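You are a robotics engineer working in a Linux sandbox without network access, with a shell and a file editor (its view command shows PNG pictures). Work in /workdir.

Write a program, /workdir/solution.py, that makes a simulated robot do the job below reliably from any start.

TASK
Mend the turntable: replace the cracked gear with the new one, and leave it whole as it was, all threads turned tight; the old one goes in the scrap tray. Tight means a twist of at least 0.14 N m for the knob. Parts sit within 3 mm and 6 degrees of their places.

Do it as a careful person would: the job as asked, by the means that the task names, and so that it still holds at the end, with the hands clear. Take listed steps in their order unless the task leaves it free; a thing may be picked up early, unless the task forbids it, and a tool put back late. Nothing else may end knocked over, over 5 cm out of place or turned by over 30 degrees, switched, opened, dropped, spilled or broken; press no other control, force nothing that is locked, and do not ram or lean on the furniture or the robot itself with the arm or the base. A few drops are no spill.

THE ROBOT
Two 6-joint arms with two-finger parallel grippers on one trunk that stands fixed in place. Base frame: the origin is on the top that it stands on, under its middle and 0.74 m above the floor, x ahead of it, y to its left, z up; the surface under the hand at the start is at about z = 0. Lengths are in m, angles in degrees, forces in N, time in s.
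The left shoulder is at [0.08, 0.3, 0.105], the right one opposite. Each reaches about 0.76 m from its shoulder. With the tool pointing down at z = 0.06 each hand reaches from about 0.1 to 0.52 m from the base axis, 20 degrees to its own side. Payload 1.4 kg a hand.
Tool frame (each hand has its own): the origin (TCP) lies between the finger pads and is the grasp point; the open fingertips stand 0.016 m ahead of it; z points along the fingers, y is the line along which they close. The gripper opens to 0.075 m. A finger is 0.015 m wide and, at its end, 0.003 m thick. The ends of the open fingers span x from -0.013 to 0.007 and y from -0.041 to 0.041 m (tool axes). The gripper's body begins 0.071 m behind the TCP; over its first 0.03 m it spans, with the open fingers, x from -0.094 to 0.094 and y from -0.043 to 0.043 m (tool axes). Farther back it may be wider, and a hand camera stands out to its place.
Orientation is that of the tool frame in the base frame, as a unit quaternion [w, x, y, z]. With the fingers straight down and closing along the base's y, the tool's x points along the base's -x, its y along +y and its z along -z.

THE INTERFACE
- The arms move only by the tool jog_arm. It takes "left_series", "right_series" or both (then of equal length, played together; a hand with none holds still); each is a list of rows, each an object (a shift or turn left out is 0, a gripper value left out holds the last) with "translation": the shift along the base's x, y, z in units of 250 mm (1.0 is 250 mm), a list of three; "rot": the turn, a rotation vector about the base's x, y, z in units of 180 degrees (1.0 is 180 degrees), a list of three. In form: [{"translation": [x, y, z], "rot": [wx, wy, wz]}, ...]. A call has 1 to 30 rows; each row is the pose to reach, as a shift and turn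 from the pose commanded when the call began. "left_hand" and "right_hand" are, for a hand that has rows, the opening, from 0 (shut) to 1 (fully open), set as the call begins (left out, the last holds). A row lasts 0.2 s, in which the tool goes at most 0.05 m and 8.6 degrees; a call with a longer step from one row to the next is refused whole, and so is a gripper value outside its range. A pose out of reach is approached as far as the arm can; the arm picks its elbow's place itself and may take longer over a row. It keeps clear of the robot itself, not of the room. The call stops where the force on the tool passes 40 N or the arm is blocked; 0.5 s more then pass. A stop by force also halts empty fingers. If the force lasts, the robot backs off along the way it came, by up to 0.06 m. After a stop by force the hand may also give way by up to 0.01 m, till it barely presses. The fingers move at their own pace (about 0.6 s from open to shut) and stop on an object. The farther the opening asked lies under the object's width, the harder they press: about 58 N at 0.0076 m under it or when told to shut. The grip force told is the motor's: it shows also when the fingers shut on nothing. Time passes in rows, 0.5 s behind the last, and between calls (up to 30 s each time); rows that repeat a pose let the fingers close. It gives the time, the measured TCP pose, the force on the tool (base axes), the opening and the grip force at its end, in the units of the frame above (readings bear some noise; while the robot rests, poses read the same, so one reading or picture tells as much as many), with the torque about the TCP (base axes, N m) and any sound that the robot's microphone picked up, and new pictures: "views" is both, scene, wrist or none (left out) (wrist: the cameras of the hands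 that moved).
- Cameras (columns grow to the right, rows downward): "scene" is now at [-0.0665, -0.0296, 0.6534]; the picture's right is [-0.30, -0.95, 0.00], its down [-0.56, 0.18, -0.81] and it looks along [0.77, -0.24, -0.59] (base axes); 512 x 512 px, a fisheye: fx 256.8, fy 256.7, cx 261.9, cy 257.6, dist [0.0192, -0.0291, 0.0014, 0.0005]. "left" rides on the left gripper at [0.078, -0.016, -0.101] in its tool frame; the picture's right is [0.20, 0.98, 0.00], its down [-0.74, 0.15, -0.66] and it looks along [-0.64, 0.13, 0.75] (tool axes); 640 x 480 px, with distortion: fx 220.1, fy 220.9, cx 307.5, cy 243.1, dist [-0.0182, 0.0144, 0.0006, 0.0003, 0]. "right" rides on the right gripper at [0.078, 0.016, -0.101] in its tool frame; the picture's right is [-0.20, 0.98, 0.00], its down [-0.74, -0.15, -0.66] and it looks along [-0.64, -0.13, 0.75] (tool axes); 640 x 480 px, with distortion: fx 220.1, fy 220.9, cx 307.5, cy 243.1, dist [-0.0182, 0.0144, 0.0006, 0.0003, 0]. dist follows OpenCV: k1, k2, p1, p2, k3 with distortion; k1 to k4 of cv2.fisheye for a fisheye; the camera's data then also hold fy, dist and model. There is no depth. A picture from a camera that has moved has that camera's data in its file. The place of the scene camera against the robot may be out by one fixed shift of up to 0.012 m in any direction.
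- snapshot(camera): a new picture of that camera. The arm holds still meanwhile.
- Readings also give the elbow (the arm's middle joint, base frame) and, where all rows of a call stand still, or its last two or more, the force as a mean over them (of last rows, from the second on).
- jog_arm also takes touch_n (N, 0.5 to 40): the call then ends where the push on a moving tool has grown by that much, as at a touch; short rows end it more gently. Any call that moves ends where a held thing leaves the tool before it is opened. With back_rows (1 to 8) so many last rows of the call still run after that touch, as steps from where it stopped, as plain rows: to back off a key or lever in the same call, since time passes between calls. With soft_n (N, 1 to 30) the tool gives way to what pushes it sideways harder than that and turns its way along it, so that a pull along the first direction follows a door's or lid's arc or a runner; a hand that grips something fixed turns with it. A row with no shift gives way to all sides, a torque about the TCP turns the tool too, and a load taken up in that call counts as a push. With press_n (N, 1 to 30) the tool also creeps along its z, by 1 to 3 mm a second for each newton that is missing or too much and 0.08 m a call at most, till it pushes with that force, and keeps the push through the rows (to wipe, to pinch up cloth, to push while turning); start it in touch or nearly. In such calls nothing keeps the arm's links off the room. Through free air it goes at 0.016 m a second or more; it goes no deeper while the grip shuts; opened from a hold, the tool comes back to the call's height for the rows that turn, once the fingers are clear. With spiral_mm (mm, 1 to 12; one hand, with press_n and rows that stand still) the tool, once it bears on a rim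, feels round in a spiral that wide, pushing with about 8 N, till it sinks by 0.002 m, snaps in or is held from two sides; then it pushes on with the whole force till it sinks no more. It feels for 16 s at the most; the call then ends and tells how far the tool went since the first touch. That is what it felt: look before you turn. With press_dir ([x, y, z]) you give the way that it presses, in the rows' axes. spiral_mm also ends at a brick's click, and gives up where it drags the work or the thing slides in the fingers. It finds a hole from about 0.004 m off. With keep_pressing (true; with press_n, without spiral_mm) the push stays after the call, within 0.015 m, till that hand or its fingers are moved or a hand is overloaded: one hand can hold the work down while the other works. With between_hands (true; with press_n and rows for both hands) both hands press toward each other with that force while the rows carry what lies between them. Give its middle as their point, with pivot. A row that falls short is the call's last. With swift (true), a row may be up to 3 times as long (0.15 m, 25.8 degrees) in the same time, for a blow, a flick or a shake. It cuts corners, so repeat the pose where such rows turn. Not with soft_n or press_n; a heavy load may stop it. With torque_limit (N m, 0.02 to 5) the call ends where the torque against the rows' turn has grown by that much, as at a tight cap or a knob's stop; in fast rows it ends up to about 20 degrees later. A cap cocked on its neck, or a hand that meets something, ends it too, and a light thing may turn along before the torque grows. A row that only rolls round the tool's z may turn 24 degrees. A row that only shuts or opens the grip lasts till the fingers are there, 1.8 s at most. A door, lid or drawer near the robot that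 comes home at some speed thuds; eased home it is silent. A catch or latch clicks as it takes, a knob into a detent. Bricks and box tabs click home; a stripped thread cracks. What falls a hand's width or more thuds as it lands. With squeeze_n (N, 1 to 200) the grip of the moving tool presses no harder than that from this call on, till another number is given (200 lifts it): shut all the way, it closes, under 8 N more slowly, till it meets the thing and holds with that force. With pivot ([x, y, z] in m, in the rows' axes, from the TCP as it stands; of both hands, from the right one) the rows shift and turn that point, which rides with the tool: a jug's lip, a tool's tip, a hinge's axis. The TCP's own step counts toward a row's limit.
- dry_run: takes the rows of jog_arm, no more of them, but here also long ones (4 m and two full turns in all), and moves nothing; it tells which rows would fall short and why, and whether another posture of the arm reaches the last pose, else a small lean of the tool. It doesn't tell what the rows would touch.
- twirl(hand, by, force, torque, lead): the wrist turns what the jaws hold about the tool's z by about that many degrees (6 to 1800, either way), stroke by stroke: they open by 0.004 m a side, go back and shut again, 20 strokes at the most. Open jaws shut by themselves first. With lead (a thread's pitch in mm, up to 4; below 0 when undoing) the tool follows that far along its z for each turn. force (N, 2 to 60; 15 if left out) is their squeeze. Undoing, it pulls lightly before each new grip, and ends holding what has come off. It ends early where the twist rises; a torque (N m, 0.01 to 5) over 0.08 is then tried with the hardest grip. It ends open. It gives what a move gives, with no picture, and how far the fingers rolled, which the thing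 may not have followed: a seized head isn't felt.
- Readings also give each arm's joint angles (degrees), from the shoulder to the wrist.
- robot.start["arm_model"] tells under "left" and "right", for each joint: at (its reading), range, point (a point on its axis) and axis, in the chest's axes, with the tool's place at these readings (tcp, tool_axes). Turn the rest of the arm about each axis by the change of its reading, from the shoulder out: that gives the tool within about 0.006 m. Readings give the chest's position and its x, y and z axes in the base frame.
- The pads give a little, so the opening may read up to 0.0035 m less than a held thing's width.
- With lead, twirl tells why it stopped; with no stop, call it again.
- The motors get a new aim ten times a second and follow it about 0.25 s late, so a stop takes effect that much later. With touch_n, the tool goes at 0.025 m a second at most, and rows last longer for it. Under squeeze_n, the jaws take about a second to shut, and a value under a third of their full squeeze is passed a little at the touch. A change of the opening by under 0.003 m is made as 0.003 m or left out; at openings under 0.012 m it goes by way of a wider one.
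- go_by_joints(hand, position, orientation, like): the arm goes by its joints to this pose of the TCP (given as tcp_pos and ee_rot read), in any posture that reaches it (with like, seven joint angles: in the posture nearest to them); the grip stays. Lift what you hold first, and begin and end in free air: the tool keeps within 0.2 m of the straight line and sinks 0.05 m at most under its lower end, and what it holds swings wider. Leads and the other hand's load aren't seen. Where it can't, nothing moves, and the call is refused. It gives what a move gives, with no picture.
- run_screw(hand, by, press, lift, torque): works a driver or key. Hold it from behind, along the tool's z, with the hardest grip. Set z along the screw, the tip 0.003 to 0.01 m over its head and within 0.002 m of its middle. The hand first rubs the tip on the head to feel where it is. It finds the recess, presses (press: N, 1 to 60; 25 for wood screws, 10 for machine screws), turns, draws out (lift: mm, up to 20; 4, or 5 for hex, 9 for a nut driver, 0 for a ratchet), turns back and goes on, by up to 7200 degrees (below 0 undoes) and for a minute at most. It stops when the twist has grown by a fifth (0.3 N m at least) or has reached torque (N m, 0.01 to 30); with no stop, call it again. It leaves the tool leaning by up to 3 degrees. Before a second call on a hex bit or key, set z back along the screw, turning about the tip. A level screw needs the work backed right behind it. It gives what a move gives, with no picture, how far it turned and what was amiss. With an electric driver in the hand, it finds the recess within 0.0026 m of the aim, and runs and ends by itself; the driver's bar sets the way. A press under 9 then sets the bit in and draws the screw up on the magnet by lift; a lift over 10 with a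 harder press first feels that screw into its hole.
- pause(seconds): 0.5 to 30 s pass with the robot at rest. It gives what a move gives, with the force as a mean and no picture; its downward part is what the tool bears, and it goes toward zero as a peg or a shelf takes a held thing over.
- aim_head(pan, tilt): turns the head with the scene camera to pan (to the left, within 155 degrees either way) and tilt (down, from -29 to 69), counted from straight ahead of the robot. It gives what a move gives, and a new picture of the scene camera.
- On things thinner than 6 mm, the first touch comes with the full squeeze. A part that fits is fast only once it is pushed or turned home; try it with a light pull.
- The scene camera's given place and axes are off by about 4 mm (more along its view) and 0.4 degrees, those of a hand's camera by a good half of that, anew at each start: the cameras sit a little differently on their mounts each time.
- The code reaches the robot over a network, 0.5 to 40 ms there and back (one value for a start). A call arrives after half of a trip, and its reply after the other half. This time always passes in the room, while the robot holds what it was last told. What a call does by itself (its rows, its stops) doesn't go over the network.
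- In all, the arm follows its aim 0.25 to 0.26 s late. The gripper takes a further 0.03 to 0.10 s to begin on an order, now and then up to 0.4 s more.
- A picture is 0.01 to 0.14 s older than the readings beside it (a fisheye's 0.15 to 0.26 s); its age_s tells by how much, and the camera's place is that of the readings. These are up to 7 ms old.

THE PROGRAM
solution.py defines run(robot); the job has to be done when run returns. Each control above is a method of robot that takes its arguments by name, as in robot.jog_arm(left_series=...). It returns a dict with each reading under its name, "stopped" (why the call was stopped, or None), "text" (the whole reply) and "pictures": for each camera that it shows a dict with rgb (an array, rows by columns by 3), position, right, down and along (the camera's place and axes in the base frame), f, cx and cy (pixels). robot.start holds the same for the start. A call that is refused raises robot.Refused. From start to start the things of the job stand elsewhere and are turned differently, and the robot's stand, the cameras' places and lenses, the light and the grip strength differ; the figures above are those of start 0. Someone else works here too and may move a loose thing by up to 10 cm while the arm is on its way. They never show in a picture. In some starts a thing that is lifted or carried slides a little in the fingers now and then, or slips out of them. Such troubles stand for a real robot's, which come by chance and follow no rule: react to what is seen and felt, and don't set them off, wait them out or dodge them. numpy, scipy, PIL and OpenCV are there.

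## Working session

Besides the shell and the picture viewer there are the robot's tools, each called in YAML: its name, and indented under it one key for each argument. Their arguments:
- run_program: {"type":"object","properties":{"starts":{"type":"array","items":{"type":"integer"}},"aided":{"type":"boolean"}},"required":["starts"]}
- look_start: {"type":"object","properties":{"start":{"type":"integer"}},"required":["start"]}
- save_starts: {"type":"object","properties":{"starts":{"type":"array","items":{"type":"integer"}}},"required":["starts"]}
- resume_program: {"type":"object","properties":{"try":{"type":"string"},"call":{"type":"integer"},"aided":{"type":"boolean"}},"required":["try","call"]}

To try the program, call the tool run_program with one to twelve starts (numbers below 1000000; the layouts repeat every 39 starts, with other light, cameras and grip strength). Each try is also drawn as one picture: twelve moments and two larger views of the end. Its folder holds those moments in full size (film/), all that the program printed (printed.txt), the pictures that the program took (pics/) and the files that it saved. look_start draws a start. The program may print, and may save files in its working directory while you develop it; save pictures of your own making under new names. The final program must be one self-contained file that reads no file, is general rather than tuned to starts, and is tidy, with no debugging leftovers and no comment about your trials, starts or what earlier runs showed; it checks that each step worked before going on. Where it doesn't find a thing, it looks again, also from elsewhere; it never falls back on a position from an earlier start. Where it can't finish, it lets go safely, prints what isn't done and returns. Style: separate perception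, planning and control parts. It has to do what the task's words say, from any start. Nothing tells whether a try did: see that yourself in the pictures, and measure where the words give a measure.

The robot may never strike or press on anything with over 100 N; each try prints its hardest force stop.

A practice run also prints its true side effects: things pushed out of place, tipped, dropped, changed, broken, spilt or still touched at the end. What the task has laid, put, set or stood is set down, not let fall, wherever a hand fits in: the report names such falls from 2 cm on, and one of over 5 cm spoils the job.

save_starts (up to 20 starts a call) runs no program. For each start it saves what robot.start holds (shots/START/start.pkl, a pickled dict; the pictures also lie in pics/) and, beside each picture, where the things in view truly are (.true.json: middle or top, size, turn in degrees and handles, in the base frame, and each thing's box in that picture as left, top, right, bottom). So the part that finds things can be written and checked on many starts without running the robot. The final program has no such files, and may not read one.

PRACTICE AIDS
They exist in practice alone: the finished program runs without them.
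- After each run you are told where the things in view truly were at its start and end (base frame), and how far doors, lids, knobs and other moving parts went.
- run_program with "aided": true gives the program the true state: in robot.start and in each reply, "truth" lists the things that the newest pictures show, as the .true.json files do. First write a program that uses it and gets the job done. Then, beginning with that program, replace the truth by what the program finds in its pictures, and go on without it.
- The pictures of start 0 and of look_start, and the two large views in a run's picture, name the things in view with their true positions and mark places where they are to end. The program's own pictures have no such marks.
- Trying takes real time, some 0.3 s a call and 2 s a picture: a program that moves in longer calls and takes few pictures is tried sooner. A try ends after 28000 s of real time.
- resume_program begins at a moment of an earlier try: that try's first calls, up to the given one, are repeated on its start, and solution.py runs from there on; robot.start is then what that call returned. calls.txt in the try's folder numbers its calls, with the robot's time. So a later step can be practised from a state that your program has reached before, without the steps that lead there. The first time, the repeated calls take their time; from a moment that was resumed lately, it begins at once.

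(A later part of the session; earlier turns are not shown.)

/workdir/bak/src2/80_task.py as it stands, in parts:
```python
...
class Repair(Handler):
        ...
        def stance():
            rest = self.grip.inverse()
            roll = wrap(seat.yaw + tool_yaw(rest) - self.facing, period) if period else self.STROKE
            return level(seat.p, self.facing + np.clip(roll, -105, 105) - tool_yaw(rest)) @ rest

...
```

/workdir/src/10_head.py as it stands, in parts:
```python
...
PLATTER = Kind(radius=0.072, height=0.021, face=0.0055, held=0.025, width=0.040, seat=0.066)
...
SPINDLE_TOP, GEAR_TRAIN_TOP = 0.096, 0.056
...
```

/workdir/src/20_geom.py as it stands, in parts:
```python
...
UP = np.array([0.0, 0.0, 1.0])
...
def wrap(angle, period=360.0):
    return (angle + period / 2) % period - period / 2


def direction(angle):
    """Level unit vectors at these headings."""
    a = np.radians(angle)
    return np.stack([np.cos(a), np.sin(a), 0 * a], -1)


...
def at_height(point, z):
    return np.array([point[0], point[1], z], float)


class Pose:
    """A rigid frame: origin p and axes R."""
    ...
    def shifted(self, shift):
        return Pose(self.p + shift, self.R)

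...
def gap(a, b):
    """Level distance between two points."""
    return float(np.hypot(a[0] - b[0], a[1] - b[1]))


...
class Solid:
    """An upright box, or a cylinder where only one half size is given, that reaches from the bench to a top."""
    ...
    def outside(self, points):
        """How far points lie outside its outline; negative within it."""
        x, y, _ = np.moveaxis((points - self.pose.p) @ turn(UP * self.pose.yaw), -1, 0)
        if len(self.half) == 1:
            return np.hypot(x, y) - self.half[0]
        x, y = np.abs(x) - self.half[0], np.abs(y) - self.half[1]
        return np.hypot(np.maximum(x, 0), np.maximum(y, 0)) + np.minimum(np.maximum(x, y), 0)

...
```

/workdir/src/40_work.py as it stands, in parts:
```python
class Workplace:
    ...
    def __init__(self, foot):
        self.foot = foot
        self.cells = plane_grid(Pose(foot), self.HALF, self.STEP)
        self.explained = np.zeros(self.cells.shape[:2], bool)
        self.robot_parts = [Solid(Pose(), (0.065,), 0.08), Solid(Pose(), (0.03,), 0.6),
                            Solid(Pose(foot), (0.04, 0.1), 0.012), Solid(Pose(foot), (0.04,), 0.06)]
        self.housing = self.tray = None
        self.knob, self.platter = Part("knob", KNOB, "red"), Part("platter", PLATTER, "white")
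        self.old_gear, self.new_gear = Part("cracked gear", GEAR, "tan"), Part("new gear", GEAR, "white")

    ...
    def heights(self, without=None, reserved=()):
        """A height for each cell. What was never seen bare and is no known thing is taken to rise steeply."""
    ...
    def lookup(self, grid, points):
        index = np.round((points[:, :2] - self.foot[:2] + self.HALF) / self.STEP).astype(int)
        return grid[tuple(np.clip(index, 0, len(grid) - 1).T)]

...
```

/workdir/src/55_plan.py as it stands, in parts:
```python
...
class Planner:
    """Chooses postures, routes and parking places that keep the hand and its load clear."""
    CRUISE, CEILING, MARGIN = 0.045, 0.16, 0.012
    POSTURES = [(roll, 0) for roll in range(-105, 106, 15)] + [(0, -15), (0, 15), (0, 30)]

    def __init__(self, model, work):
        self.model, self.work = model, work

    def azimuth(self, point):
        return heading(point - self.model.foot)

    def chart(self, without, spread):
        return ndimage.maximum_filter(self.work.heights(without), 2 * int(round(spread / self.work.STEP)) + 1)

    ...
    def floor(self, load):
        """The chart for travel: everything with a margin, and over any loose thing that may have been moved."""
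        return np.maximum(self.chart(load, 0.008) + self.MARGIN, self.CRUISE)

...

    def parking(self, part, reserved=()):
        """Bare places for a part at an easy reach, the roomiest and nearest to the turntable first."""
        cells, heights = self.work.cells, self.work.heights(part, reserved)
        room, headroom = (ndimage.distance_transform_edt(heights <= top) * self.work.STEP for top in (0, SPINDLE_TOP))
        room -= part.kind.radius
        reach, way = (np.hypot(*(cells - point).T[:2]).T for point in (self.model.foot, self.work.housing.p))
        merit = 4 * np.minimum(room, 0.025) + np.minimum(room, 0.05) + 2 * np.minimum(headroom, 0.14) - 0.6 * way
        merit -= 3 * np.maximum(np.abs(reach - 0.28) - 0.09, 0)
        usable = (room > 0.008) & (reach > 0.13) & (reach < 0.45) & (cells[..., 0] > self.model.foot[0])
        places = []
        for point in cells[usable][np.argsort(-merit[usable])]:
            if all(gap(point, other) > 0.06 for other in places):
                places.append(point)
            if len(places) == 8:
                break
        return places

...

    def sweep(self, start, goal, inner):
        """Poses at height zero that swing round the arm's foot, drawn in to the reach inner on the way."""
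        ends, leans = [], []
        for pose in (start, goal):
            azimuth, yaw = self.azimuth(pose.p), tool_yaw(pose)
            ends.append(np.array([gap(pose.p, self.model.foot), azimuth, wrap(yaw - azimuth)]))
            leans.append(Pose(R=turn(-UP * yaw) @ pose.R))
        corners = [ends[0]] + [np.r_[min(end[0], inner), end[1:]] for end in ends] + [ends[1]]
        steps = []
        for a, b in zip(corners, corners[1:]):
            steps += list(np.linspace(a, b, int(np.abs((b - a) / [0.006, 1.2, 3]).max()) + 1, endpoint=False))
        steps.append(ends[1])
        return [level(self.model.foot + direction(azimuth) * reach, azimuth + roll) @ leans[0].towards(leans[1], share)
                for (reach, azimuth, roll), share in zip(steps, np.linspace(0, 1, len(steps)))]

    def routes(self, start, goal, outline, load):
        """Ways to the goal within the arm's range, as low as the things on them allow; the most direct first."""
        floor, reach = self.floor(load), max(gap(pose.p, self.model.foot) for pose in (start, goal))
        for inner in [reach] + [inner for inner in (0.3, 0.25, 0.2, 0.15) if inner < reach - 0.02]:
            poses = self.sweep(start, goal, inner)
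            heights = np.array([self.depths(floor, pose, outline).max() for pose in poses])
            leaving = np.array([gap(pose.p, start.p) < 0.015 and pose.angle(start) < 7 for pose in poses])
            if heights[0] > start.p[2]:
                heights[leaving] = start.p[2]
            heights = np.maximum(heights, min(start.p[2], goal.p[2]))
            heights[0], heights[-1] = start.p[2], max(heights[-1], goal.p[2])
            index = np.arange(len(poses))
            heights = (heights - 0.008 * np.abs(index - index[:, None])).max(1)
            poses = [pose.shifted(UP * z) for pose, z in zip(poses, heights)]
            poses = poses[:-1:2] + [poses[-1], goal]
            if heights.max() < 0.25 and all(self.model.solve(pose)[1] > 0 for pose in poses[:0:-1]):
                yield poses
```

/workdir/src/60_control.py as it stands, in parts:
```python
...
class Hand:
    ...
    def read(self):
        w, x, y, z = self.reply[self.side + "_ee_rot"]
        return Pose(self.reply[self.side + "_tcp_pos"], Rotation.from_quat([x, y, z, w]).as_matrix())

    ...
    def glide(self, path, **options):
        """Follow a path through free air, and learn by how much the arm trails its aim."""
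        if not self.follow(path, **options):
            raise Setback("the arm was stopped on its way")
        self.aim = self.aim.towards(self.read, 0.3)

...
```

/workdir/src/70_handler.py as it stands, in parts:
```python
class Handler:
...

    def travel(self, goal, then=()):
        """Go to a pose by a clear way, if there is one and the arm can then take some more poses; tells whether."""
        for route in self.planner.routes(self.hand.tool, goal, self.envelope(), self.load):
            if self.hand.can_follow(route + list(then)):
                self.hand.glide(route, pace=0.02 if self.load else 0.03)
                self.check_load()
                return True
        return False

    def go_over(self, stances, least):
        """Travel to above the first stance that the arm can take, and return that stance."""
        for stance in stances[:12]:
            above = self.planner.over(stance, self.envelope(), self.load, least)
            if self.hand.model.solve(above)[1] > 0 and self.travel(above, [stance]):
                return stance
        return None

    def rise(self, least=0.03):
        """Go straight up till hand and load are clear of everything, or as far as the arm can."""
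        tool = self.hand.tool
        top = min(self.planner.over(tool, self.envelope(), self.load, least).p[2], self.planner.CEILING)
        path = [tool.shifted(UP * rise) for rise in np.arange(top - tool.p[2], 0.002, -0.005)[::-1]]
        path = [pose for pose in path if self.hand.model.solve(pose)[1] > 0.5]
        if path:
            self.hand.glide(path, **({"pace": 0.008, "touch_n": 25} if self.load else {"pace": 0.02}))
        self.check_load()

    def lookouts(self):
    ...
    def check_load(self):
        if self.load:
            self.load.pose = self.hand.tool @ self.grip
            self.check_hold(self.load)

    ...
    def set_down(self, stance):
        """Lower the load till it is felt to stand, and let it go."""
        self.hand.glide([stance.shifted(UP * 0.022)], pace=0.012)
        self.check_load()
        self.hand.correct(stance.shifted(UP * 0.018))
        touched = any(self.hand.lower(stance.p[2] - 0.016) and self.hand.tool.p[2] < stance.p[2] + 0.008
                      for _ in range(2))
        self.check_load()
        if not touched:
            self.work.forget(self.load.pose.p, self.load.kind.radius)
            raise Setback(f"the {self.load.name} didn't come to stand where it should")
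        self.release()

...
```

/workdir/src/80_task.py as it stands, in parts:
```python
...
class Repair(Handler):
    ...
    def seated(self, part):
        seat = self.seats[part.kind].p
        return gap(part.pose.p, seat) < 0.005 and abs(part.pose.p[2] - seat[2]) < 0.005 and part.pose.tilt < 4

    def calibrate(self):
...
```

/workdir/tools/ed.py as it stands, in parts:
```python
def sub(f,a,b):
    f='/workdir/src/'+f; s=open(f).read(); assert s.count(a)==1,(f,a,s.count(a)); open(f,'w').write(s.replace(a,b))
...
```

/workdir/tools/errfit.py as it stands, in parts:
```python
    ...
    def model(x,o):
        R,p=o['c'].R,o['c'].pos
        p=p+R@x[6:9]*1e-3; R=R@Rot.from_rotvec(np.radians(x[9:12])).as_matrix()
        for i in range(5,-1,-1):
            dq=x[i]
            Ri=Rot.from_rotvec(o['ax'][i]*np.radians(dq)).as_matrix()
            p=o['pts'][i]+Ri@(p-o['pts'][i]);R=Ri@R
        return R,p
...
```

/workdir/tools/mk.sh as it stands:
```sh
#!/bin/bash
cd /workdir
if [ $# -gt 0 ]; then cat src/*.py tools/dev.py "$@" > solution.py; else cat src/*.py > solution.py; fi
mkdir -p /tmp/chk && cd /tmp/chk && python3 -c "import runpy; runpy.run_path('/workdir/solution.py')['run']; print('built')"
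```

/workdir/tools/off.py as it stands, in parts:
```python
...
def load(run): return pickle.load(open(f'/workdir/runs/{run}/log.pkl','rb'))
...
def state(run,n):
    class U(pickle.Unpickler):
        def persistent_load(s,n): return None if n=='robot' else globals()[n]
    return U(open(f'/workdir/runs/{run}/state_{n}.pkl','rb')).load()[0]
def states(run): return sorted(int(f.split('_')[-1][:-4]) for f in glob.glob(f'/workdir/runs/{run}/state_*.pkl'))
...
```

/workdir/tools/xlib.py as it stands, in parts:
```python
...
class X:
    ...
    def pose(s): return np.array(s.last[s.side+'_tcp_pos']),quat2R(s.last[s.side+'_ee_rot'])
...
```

View /workdir/view/a.png

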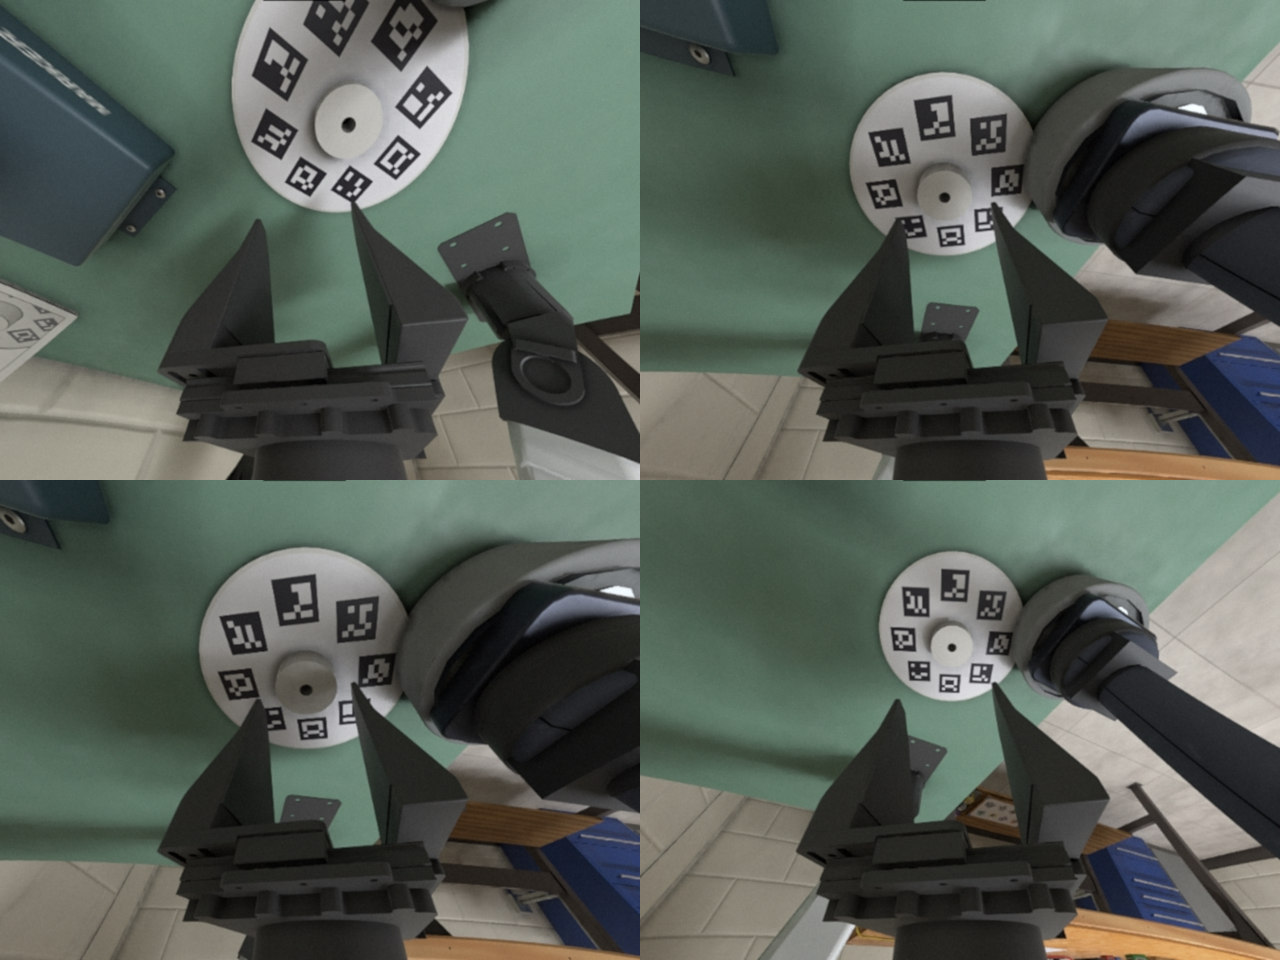

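```bash
cd /workdir && awk '/STEP fit the new gear/{f=1} /STEP fit the platter/{f=0} f' runs/027_start38/dev.txt | grep -v CHECKP | cut -c1-210 | awk '{k=$2; if(k=="dry_run" && p=="dry_run"){n++} else {if(n) print "   ("n" more dry runs)"; n=0; print}; p=k}' | head -100
```

```text
>> STEP fit the new gear 164 208s
  #165 209.4s series=1 hand=0.507 [337.0 -280.8 73.1 | 22.4 -3.4 1.4] F [1.1, 1.1, -3.4] Mz -0.05 w 37.7 0.1
  #166 dry_run right hand would fall short: row 9 (row 9: the arm would meet the robot's body; short by 0.037 m and 0.0 degrees; no clear posture reaches the last pose from here; it does with the tool turned by
   (6 more dry runs)
  #173 212.4s series=8 [183.9 -206.8 70.6 | 68.1 -2.9 1.5] F [1.9, 3.2, 0.7] Mz -0.07 w 37.7 0.1
> measure new gear True [118.2 -226.2 -0.1 | 0.1 0.7 -0.2] ([0.124, -0.225, 0.01], 125.0, 0)
  #175 dry_run right hand would fall short: row 4, 5, 6, 7, 8, 9, 10, 11 (row 4: the arm would meet the robot's body; short by 0.005 m and 1.0 degrees; no clear posture reaches the last pose from here)
   (25 more dry runs)
  #203 220.2s series=11 [308.4 -298.1 141.8 | 4.8 -2.3 2.0] F [0.7, 0.0, -0.5] Mz 0.06 w 37.7 0.1
  #206 dry_run every row is in reach
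  #207 222.3s series=7 [265.7 -440.6 142.1 | -30.8 -2.0 1.7] F [-2.3, 0.4, -1.1] Mz 0.05 w 37.7 0.1
  #210 dry_run every row is in reach
  #211 225.5s series=12 [260.3 -153.2 142.2 | 38.5 -1.9 2.3] F [2.0, 0.8, -1.6] Mz 0.01 w 37.7 0.0
  #214 dry_run every row is in reach
  #215 228.0s series=7 [138.0 -67.5 141.5 | 73.5 -1.4 2.3] F [-0.1, 1.5, 0.6] Mz 0.0 w 37.7 0.1
  #218 dry_run every row is in reach
  #219 233.2s series=22 [147.1 -533.9 141.1 | -65.8 -1.5 1.4] F [-0.6, 0.8, 1.0] Mz 0.09 w 37.7 0.0
>> SETBACK 221 the new gear was not found at rest within reach
  #222 234.3s series=1 hand=0.716 [146.3 -534.7 141.1 | -66.1 -1.5 1.4] F [-1.7, 5.3, -2.5] Mz 0.02 w 53.7 0.0
  #223 235.3s series=2 [147.4 -536.6 150.7 | -65.9 -1.9 1.2] F [-1.3, 4.7, -3.2] Mz 0.0 w 53.7 0.0
>> STEP fit the new gear 223 235s
  #224 236.2s series=1 hand=0.507 [147.1 -536.2 150.6 | -66.1 -1.5 1.4] F [-1.2, 4.3, -3.4] Mz 0.0 w 37.7 0.0
  #227 dry_run right hand would fall short: row 9, 10, 11 (row 9: the arm would meet the robot's body; short by 0.032 m and 12.0 degrees; no clear posture reaches the last pose from here; it does with the tool 
   (12 more dry runs)
  #240 242.4s series=17 [129.1 -219.1 71.8 | 23.1 -1.1 2.6] F [1.7, 2.3, 1.6] Mz 0.03 w 37.7 0.0
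> measure new gear True [118.8 -226.4 0.1 | -0.5 0.2 -0.4] ([0.124, -0.225, 0.01], 125.0, 0)
  #242 243.8s series=3 [121.4 -220.6 46.3 | 23.4 -0.4 2.5] F [1.7, -0.8, 2.4] Mz 0.06 w 37.7 0.1
> measure new gear True [118.2 -225.7 0.7 | -0.1 0.2 -0.2] ([0.124, -0.225, 0.01], 125.0, 0)
  #244 245.6s series=6 [120.4 -217.5 30.9 | 22.8 -1.0 2.2] F [1.1, -1.5, 2.3] Mz 0.04 w 37.7 0.0
  #245 247.3s series=6 [122.1 -219.0 31.7 | 22.0 -0.9 2.3] F [-0.6, 0.2, 2.1] Mz -0.03 w 37.7 0.1
  #246 248.4s series=1 hand=0.0 [121.7 -218.6 31.3 | 22.4 -0.8 2.1] F [-0.5, -1.8, 2.3] Mz 0.01 w 19.7 59.1
  #247 251.0s series=7 touch_n=25 [123.8 -217.3 73.6 | 22.7 -1.6 2.4] F [1.2, -0.1, -3.3] Mz -0.01 w 19.4 59.1
  #248 dry_run every row is in reach
  #249 254.3s series=13 [278.3 -94.1 142.8 | 42.2 -2.2 1.9] F [-5.0, -3.9, -3.3] Mz -0.06 w 19.4 59.1
> grip new gear True [-2.5 0.4 27.3 | 14.9 -12.1 -3.2] at [277.0 -98.6 113.8 | 23.6 -12.6 3.4] ([0.279, -0.097, 0.123], 150.0, 13)
  #251 255.5s series=4 [277.8 -92.6 139.9 | 48.3 5.2 1.9] F [-5.3, -5.2, -2.6] Mz -0.05 w 19.4 59.5 right hand out of reach, approached as far as the arm can: row 3 (row 3: joint 4 at its end (1 is at the shoul
>> SETBACK 251 the arm was stopped on its way
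>> STEP fit the new gear 251 256s
> grip new gear True [-2.0 -0.2 27.4 | 14.9 -12.7 -3.2] at [274.0 -100.3 111.8 | 30.1 -6.1 1.2] ([0.278, -0.099, 0.12], 156.0, 6)
  #254 dry_run every row is in reach
  #255 259.4s series=14 [167.7 2.4 69.5 | 75.2 11.2 2.7] F [-2.4, -7.3, -2.6] Mz 0.02 w 19.4 59.1
> grip new gear True [-2.6 -0.2 27.5 | 15.0 -12.8 -3.0] at [166.7 -8.7 42.2 | 56.8 -0.2 -0.2] ([0.171, -0.007, 0.049], -177.0, 2)
  #257 260.7s series=3 [166.4 0.3 49.6 | 75.2 12.1 2.8] F [0.0, -0.5, 2.1] Mz 0.05 w 19.4 59.3
  #258 261.8s series=3 [166.0 3.4 45.8 | 74.2 11.5 2.5] F [0.7, -0.2, 3.1] Mz 0.03 w 19.4 58.7
  #259 263.7s series=10 touch_n=9 [165.8 3.5 31.7 | 74.0 11.7 2.4] F [-1.4, -5.5, 0.2] Mz -0.01 w 19.4 59.0 stopped in row 7: TOUCH; aim on line
  #260 264.6s series=1 hand=0.507 [165.7 4.7 31.9 | 73.9 11.6 2.4] F [1.2, -0.9, -0.7] Mz 0.07 w 38.2 0.1
  #261 266.0s series=4 [165.8 7.6 66.8 | 74.0 11.2 2.3] F [0.6, 0.6, -2.4] Mz 0.07 w 38.2 0.2
> measure new gear True [165.3 -7.3 3.3 | 56.7 -0.1 -0.3] ([0.17, -0.006, 0.01], -178.0, 0)
  #263 266.9s series=1 hand=0.507 [165.6 7.4 67.3 | 74.0 11.2 2.3] F [1.9, 3.1, -2.1] Mz 0.03 w 38.2 0.1
  #264 dry_run every row is in reach
  #265 268.2s series=3 [164.1 -1.1 72.1 | 73.5 -1.1 1.6] F [1.5, 6.6, 0.4] Mz -0.02 w 38.2 0.0
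> measure new gear True [167.1 -5.9 2.4 | 56.4 -0.5 0.1] ([0.17, -0.006, 0.01], -178.0, 0)
  #267 269.6s series=3 [165.4 2.3 49.3 | 73.5 -1.8 1.7] F [0.7, 0.1, 1.5] Mz -0.03 w 38.2 0.0
> measure new gear True [167.1 -6.8 1.3 | 56.4 -0.4 0.2] ([0.17, -0.006, 0.01], -178.0, 0)
  #269 271.4s series=6 [167.9 2.1 31.0 | 73.7 -2.1 1.9] F [0.2, 0.5, 1.6] Mz -0.01 w 38.2 0.2
  #270 272.4s series=1 hand=0.0 [168.2 2.1 30.8 | 73.6 -2.1 2.0] F [-0.7, -1.4, 4.2] Mz -0.06 w 19.4 59.5
  #271 274.9s series=7 touch_n=25 [169.1 3.6 70.9 | 73.9 -2.1 2.0] F [0.2, 1.2, -3.8] Mz -0.03 w 19.4 58.8
  #272 dry_run every row is in reach
  #273 277.7s series=11 [279.0 -92.1 141.7 | 51.0 -1.7 2.0] F [0.4, 0.9, -2.0] Mz -0.05 w 19.4 58.9
> grip new gear True [1.7 -0.4 28.2 | 13.2 1.4 1.6] at [274.7 -100.4 112.0 | 34.2 1.6 -1.3] ([0.278, -0.098, 0.121], 161.0, 1)
  #275 279.5s series=6 [276.7 -95.6 130.1 | 51.0 -3.0 2.8] F [5.3, 4.2, 1.7] Mz -0.06 w 19.4 59.7
  #276 281.3s series=6 [279.1 -95.7 129.5 | 50.7 -3.7 2.7] F [3.5, 5.5, 1.8] Mz -0.01 w 19.4 59.6
  #277 283.0s series=6 [277.9 -94.3 128.7 | 51.0 -3.8 2.7] F [3.9, 3.3, 1.7] Mz -0.04 w 19.4 58.7
  #278 284.7s series=6 [279.0 -93.6 130.1 | 51.0 -4.1 2.7] F [1.2, 0.9, 2.0] Mz -0.04 w 19.4 59.3
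  #279 286.5s series=16 touch_n=12 [278.1 -94.0 117.2 | 50.9 -4.0 2.9] F [-4.1, -4.4, -3.3] Mz 0.03 w 19.4 59.4 stopped in row 6: TOUCH; aim on line
  #280 289.0s series=10 [277.9 -93.7 111.4 | 50.4 -3.5 3.3] F [-5.1, -4.5, -3.7] Mz -0.02 w 19.4 59.2
  #281 289.9s series=2 [277.5 -93.5 111.5 | 50.6 -3.6 3.3] F [-1.5, -1.6, -0.7] Mz -0.07 w 19.4 58.6
  #282 292.9s series=12 touch_n=14 [276.6 -93.6 75.8 | 50.9 -3.7 3.2] F [4.3, 2.2, 11.5] Mz 0.0 w 19.4 59.0
  #283 293.8s series=1 hand=0.507 [276.9 -93.0 73.0 | 50.9 -4.0 3.2] F [0.8, -0.1, 1.9] Mz -0.01 w 38.2 0.2
  #284 295.2s series=4 [277.6 -91.8 123.6 | 51.0 -4.2 3.2] F [0.8, 1.1, -2.9] Mz 0.03 w 38.2 0.0
> measure new gear True [272.4 -101.7 48.0 | 34.9 0.1 -0.1] ([0.277, -0.1, 0.056], 160.0, 0)
> knob [192.7 45.7 3.4 | 68.9 -0.2 0.1] platt [115.3 -112.9 1.1 | 14.7 -0.0 0.2] crack [326.8 -284.1 1.7 | -17.3 0.8 1.6] new g [272.4 -101.7 48.0 | 34.9 0.1 -0.1] tray [327.2 -282.0 0.0 | 110.0 0.0 0.0] housin
```

```bash
cd /workdir && grep -E 'measure platter|grip platter|STEP|SETBACK|left the tool' runs/027_start41/dev.txt | cut -c1-200
```

```text
>> STEP survey the bench 0 0s
>> STEP unscrew the knob 21 22s
>> STEP put the knob aside 105 147s
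>> STEP put the platter aside 117 161s
> measure platter True [267.8 -157.9 66.4 | 44.5 -0.0 0.1] ([0.267, -0.158, 0.077], -45.0, 0)
> measure platter True [268.0 -157.6 66.2 | 44.5 -0.1 0.0] ([0.267, -0.158, 0.077], -45.0, 0)
> grip platter True [-0.2 0.2 24.8 | -40.2 -0.3 -0.1] at [270.1 -156.9 105.1 | 44.4 -0.4 -0.1] ([0.269, -0.157, 0.115], -45.0, 0)
> grip platter True [0.2 -0.7 25.2 | -40.3 0.0 -0.0] at [175.9 45.3 43.7 | 110.5 -0.5 -0.7] ([0.175, 0.044, 0.048], 21.0, 1)
> measure platter True [176.0 43.5 6.4 | 112.0 -0.6 -0.1] ([0.176, 0.041, 0.011], 22.0, 0)
>> STEP grip the cracked gear 137 181s
>> STEP put the cracked gear in the scrap tray 145 189s
  #146 192.0s series=9 touch_n=25 [269.9 -155.6 120.6 | 35.4 0.1 -0.2] F [-0.1, -0.3, -2.4] Mz 0.06 w 0.0 41.0 stopped in row 7: the held thing left the tool; the commanded pose is now the measured on
>> SETBACK 146 the arm was stopped on its way
>> STEP put the cracked gear in the scrap tray 148 194s
>> STEP fit the new gear 174 218s
>> STEP fit the platter 197 250s
> measure platter True [177.2 42.6 5.3 | 111.9 -0.7 -0.1] ([0.176, 0.041, 0.011], 22.0, 0)
> measure platter True [177.6 43.5 5.5 | 111.7 -0.8 -0.2] ([0.176, 0.041, 0.011], 22.0, 0)
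> grip platter True [-2.1 -0.2 24.8 | -13.6 -1.2 0.2] at [274.2 -155.5 111.2 | 48.8 0.1 -0.6] ([0.274, -0.155, 0.121], -41.0, 1)
> measure platter True [266.9 -157.1 66.7 | 47.5 0.0 -0.0] ([0.267, -0.157, 0.077], -42.0, 0)
>> STEP screw the knob on tight 219 279s
>> STEP check the turntable 315 449s
```

```bash
cd /workdir && awk '/STEP fit the platter/{f=1} /STEP screw/{f=0} f' runs/027_start41/dev.txt | tail -14 | cut -c1-170; echo; for d in runs/02[467]_*; do echo -n "$(basename $d | cut -c5-):"; python3 - <<E
import re
L=[l for l in open('$d/dev.txt') if l.startswith('> measure platter True')]
f=lambda l: float(re.search(r'\| (-?[\d.]+)',l).group(1))
print('%.1f'%(f(L[-1])-f(L[0])),end=' ')
E
done
```

```text
  #207 dry_run every row is in reach
  #208 264.3s series=15 [273.9 -156.5 134.7 | 36.1 1.5 -0.8] F [4.5, 3.9, 2.4] Mz 0.08 w 38.1 50.9
> grip platter True [-2.1 -0.2 24.8 | -13.6 -1.2 0.2] at [274.2 -155.5 111.2 | 48.8 0.1 -0.6] ([0.274, -0.155, 0.121], -41.0, 1)
  #210 266.1s series=6 [266.0 -161.2 123.4 | 31.6 1.9 -0.8] F [4.7, 3.3, 0.5] Mz 0.07 w 37.6 48.5
  #211 267.8s series=6 [267.5 -159.2 124.8 | 31.5 1.4 -0.2] F [1.2, 1.5, 1.3] Mz 0.0 w 37.6 48.9
  #212 269.6s series=6 [267.2 -159.2 122.4 | 31.6 1.5 -0.2] F [1.3, 1.1, -0.9] Mz -0.04 w 37.6 48.5
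  #213 271.3s series=11 touch_n=12 [266.1 -160.0 112.0 | 31.6 1.5 -0.2] F [-4.4, -2.6, -0.7] Mz 0.0 w 37.6 49.0 stopped in row 6: TOUCH; aim on line
  #214 273.8s series=10 [266.8 -158.2 106.2 | 30.7 1.3 0.1] F [-2.7, -2.2, -0.3] Mz -0.06 w 37.6 48.2
  #215 274.8s series=2 [266.6 -157.4 105.5 | 31.1 1.6 -0.0] F [-4.7, -4.5, -3.7] Mz -0.06 w 37.6 48.4
  #216 276.8s series=7 touch_n=14 [266.3 -157.7 90.5 | 31.1 1.4 -0.1] F [-2.1, -2.4, -0.6] Mz 0.02 w 37.6 48.3 stopped in row 7: TOUCH; aim on line
  #217 277.7s series=1 hand=0.747 [266.3 -157.8 90.6 | 31.1 1.4 -0.1] F [0.1, -1.1, -1.2] Mz -0.03 w 55.7 0.0
  #218 279.1s series=4 [267.4 -157.8 128.5 | 31.1 1.4 -0.1] F [0.8, 0.9, -3.6] Mz -0.01 w 55.7 0.1
> measure platter True [266.9 -157.1 66.7 | 47.5 0.0 -0.0] ([0.267, -0.157, 0.077], -42.0, 0)
> knob [310.7 -313.4 -0.3 | -3.8 0.1 0.0] platt [266.9 -157.1 66.7 | 47.5 0.0 -0.0] crack [425.2 -304.0 2.1 | -39.6 -2.9 0.6] new g [265.7 -157.9 50.4 | 50.1 -0.6 0.1] tr

start15:0.2 start18:-0.2 start19:0.2 start25:-0.1 start26:0.3 start27:0.4 start28:0.7 start29:-0.7 start30:0.4 start31:-0.7 start32:-0.1 start4:-0.1 start33:0.2 start34:0.1 start35:-0.2 start36:-0.2 start37:0.3 start38:93.5 start41:0.7 start50:0.4 start60:0.2 start70:-0.1 start76:-1.9 start89:0.6 start101:0.4 start102:-0.1 start103:-0.9 start104:-0.8 start105:24.1 start106:0.3 start107:-0.1 start108:0.8 start36:-0.3 start38:0.1 start41:3.0 start70:-1.2 
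```

```bash
cd /workdir && cat > /tmp/a.py <<'E'
exec(open('tools/off.py').read())
for run in ['027_start41','027_start70','027_start103','027_start104','027_start105','027_start107','027_start108','027_start38']:
    job=state(run,states(run)[-2]); L=load(run)
    ls=[t for t in L[0][2]['truth'] if t['name']=='leaflet' and 'centre' in t]
    t=min(ls,key=lambda t:gap(t['centre'],job.spindle))
    n=direction(t['yaw']+90); c=at_height(t['centre'],0); u=direction(t['yaw'])
    out=[]
    for s in (-0.1,-0.05,0,0.05,0.1):
        d=np.arange(-0.12,0.03,0.002); e=job.work.lookup(job.work.explained,c+u*s+d[:,None]*n)
        out.append(round(d[e].max(),3) if e.any() else None)
    print(run,t.get('size'),t.get('tilt'),out)
E
python3 /tmp/a.py
```

```text
027_start41 [0.42, 0.193, 0.265] 0 [np.float64(-0.08), np.float64(-0.084), np.float64(-0.082), np.float64(-0.08), np.float64(-0.078)]
027_start70 [0.42, 0.193, 0.265] 0 [np.float64(-0.092), np.float64(-0.112), np.float64(-0.114), np.float64(-0.088), np.float64(-0.086)]
027_start103 [0.42, 0.193, 0.265] 0 [np.float64(-0.09), np.float64(-0.092), np.float64(-0.09), np.float64(-0.09), np.float64(-0.09)]
027_start104 [0.42, 0.193, 0.265] 0 [np.float64(-0.092), np.float64(-0.092), np.float64(-0.094), np.float64(-0.092), np.float64(-0.098)]
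027_start105 [0.42, 0.193, 0.265] 0 [np.float64(-0.096), np.float64(-0.094), np.float64(-0.096), np.float64(-0.092), np.float64(-0.094)]
027_start107 [0.42, 0.193, 0.265] 0 [np.float64(-0.094), np.float64(-0.094), np.float64(-0.092), np.float64(-0.098), np.float64(-0.096)]
027_start108 [0.42, 0.193, 0.265] 0 [np.float64(-0.086), np.float64(-0.088), np.float64(-0.088), np.float64(-0.092), np.float64(-0.094)]
027_start38 [0.42, 0.193, 0.265] 0 [np.float64(-0.09), np.float64(-0.086), np.float64(-0.086), np.float64(-0.086), np.float64(-0.086)]
```

```bash
cd /workdir && cat tools/ed.py && cat > /tmp/e.py <<'E'
exec(open('tools/ed.py').read())
sub('40_work','''        self.robot_parts = [Solid(Pose(), (0.065,), 0.08), Solid(Pose(), (0.03,), 0.6),
                            Solid(Pose(foot), (0.04, 0.1), 0.012), Solid(Pose(foot), (0.04,), 0.06)]
''','''        self.mast_foot = Solid(Pose(), (0.065,), 0.08)
        self.robot_parts = [self.mast_foot, Solid(Pose(), (0.03,), 0.6),
                            Solid(Pose(foot), (0.04, 0.1), 0.012), Solid(Pose(foot), (0.04,), 0.06)]
''')
sub('55_plan','''    def parking(self, part, reserved=()):''','''    def room(self, heights, top=0.0):
        """The distance of each cell from the nearest thing that is higher than top."""
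        return ndimage.distance_transform_edt(heights <= top) * self.work.STEP

    def way_out(self, part):
        """The level shift that draws a part out from under the mast's foot, which overhangs the bench."""
        foot = self.work.mast_foot
        if foot.outside(part.pose.p) > part.kind.radius or part.pose.p[2] > foot.top:
            return np.zeros(3)
        shifts = self.work.cells[self.room(self.work.heights(part)) > part.kind.radius] - at_height(part.pose.p, 0)
        return min(shifts, key=np.linalg.norm, default=np.zeros(3))

    def parking(self, part, reserved=()):''')
sub('55_plan','''        room, headroom = (ndimage.distance_transform_edt(heights <= top) * self.work.STEP for top in (0, SPINDLE_TOP))
        room -= part.kind.radius
''','''        room, headroom = self.room(heights) - part.kind.radius, self.room(heights, SPINDLE_TOP)
''')
sub('55_plan','''    def sweep(self, start, goal, inner):
        """Poses at height zero that swing round the arm's foot, drawn in to the reach inner on the way."""''','''    def sweep(self, start, goal, band):
        """Poses at height zero that swing round the arm's foot, keeping within a band of reaches on the way."""''')
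sub('55_plan','''[np.r_[min(end[0], inner), end[1:]] for end in ends]''','''[np.r_[np.clip(end[0], *band), end[1:]] for end in ends]''')
sub('55_plan','''        floor, reach = self.floor(load), max(gap(pose.p, self.model.foot) for pose in (start, goal))
        for inner in [reach] + [inner for inner in (0.3, 0.25, 0.2, 0.15) if inner < reach - 0.02]:
            poses = self.sweep(start, goal, inner)
''','''        floor, reaches = self.floor(load), np.array([gap(pose.p, self.model.foot) for pose in (start, goal)])
        detours = [band for band in self.BANDS if np.abs(np.clip(reaches, *band) - reaches).max() > 0.02]
        for band in [(0, np.inf)] + detours:
            poses = self.sweep(start, goal, band)
''')
sub('55_plan','''(0, 15), (0, 30)]
''','''(0, 15), (0, 30)]
    BANDS = [(0.2, 0.3), (0.25, 0.25), (0.2, 0.2), (0.15, 0.15)]
''')
sub('70_handler','''    def travel(self, goal, then=()):''','''    def carry(self, path, **options):
        """Glide along a path, and see that the load is still there."""
        try:
            self.hand.glide(path, **options)
        finally:
            self.check_load()

    def travel(self, goal, then=()):''')
sub('70_handler','''                self.hand.glide(route, pace=0.02 if self.load else 0.03)
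                self.check_load()
''','''                self.carry(route, pace=0.02 if self.load else 0.03)
''')
sub('70_handler','stances[:12]','stances')
sub('70_handler','''        tool = self.hand.tool
        top = min(''','''        way_out = self.planner.way_out(self.load) if self.load else np.zeros(3)
        if way_out.any():
            self.carry([self.hand.tool.shifted(UP * 0.006 + shift) for shift in (0, way_out)], pace=0.008, touch_n=25)
        tool = self.hand.tool
        top = min(''')
sub('70_handler','''            self.hand.glide(path, **({"pace": 0.008, "touch_n": 25} if self.load else {"pace": 0.02}))
        self.check_load()
''','''            self.carry(path, **({"pace": 0.008, "touch_n": 25} if self.load else {"pace": 0.02}))
''')
sub('70_handler','''        self.hand.glide([stance.shifted(UP * 0.022)], pace=0.012)
        self.check_load()
''','''        self.carry([stance.shifted(UP * 0.022)], pace=0.012)
''')
sub('80_task','''        seat = self.seats[part.kind].p
        return gap(part.pose.p, seat) < 0.005 and abs(part.pose.p[2] - seat[2]) < 0.005 and part.pose.tilt < 4
''','''        pose, seat = part.pose, self.seats[part.kind]
        askew = part.kind is PLATTER and abs(wrap(pose.yaw - seat.yaw)) > 4
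        return gap(pose.p, seat.p) < 0.005 and abs(pose.p[2] - seat.p[2]) < 0.005 and pose.tilt < 4 and not askew
''')
E
python3 /tmp/e.py && tools/mk.sh tools/x6.py && python3 tools/lint.py; echo "027_start105 187" > resume.txt
```

```text
def sub(f,a,b):
    f='/workdir/src/'+f; s=open(f).read(); assert s.count(a)==1,(f,a,s.count(a)); open(f,'w').write(s.replace(a,b))
def between(f,a,b,new):
    f='/workdir/src/'+f; s=open(f).read(); assert s.count(a)==1,(f,a,s.count(a)); i=s.index(a); j=s.index(b,i) if b else len(s); open(f,'w').write(s[:i]+new+s[j:])
def add(f,new):
    open('/workdir/src/'+f,'a').write(new)Traceback (most recent call last):
  File "/tmp/e.py", line 2, in <module>
    sub('40_work','''        self.robot_parts = [Solid(Pose(), (0.065,), 0.08), Solid(Pose(), (0.03,), 0.6),
    ~~~^^^^^^^^^^^^^^^^^^^^^^^^^^^^^^^^^^^^^^^^^^^^^^^^^^^^^^^^^^^^^^^^^^^^^^^^^^^^^^^^^^^^^^^^^^^^^^^^^^^^^
                                Solid(Pose(foot), (0.04, 0.1), 0.012), Solid(Pose(foot), (0.04,), 0.06)]
                                ^^^^^^^^^^^^^^^^^^^^^^^^^^^^^^^^^^^^^^^^^^^^^^^^^^^^^^^^^^^^^^^^^^^^^^^^
    ...<2 lines>...
                                Solid(Pose(foot), (0.04, 0.1), 0.012), Solid(Pose(foot), (0.04,), 0.06)]
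                                ^^^^^^^^^^^^^^^^^^^^^^^^^^^^^^^^^^^^^^^^^^^^^^^^^^^^^^^^^^^^^^^^^^^^^^^^
    ''')
    ^^^^
  File "<string>", line 2, in sub
FileNotFoundError: [Errno 2] No such file or directory: '/workdir/src/40_work'
```

```bash
cd /workdir && sed -i "s#f='/workdir/src/'+f;#f='/workdir/src/'+f+('' if f.endswith('.py') else '.py');#" tools/ed.py && python3 /tmp/e.py && tools/mk.sh tools/x6.py && python3 tools/lint.py; cat resume.txt
```

```text
built
undefined set() set()
unused [] []
long [] lines 1470
027_start105 187
```

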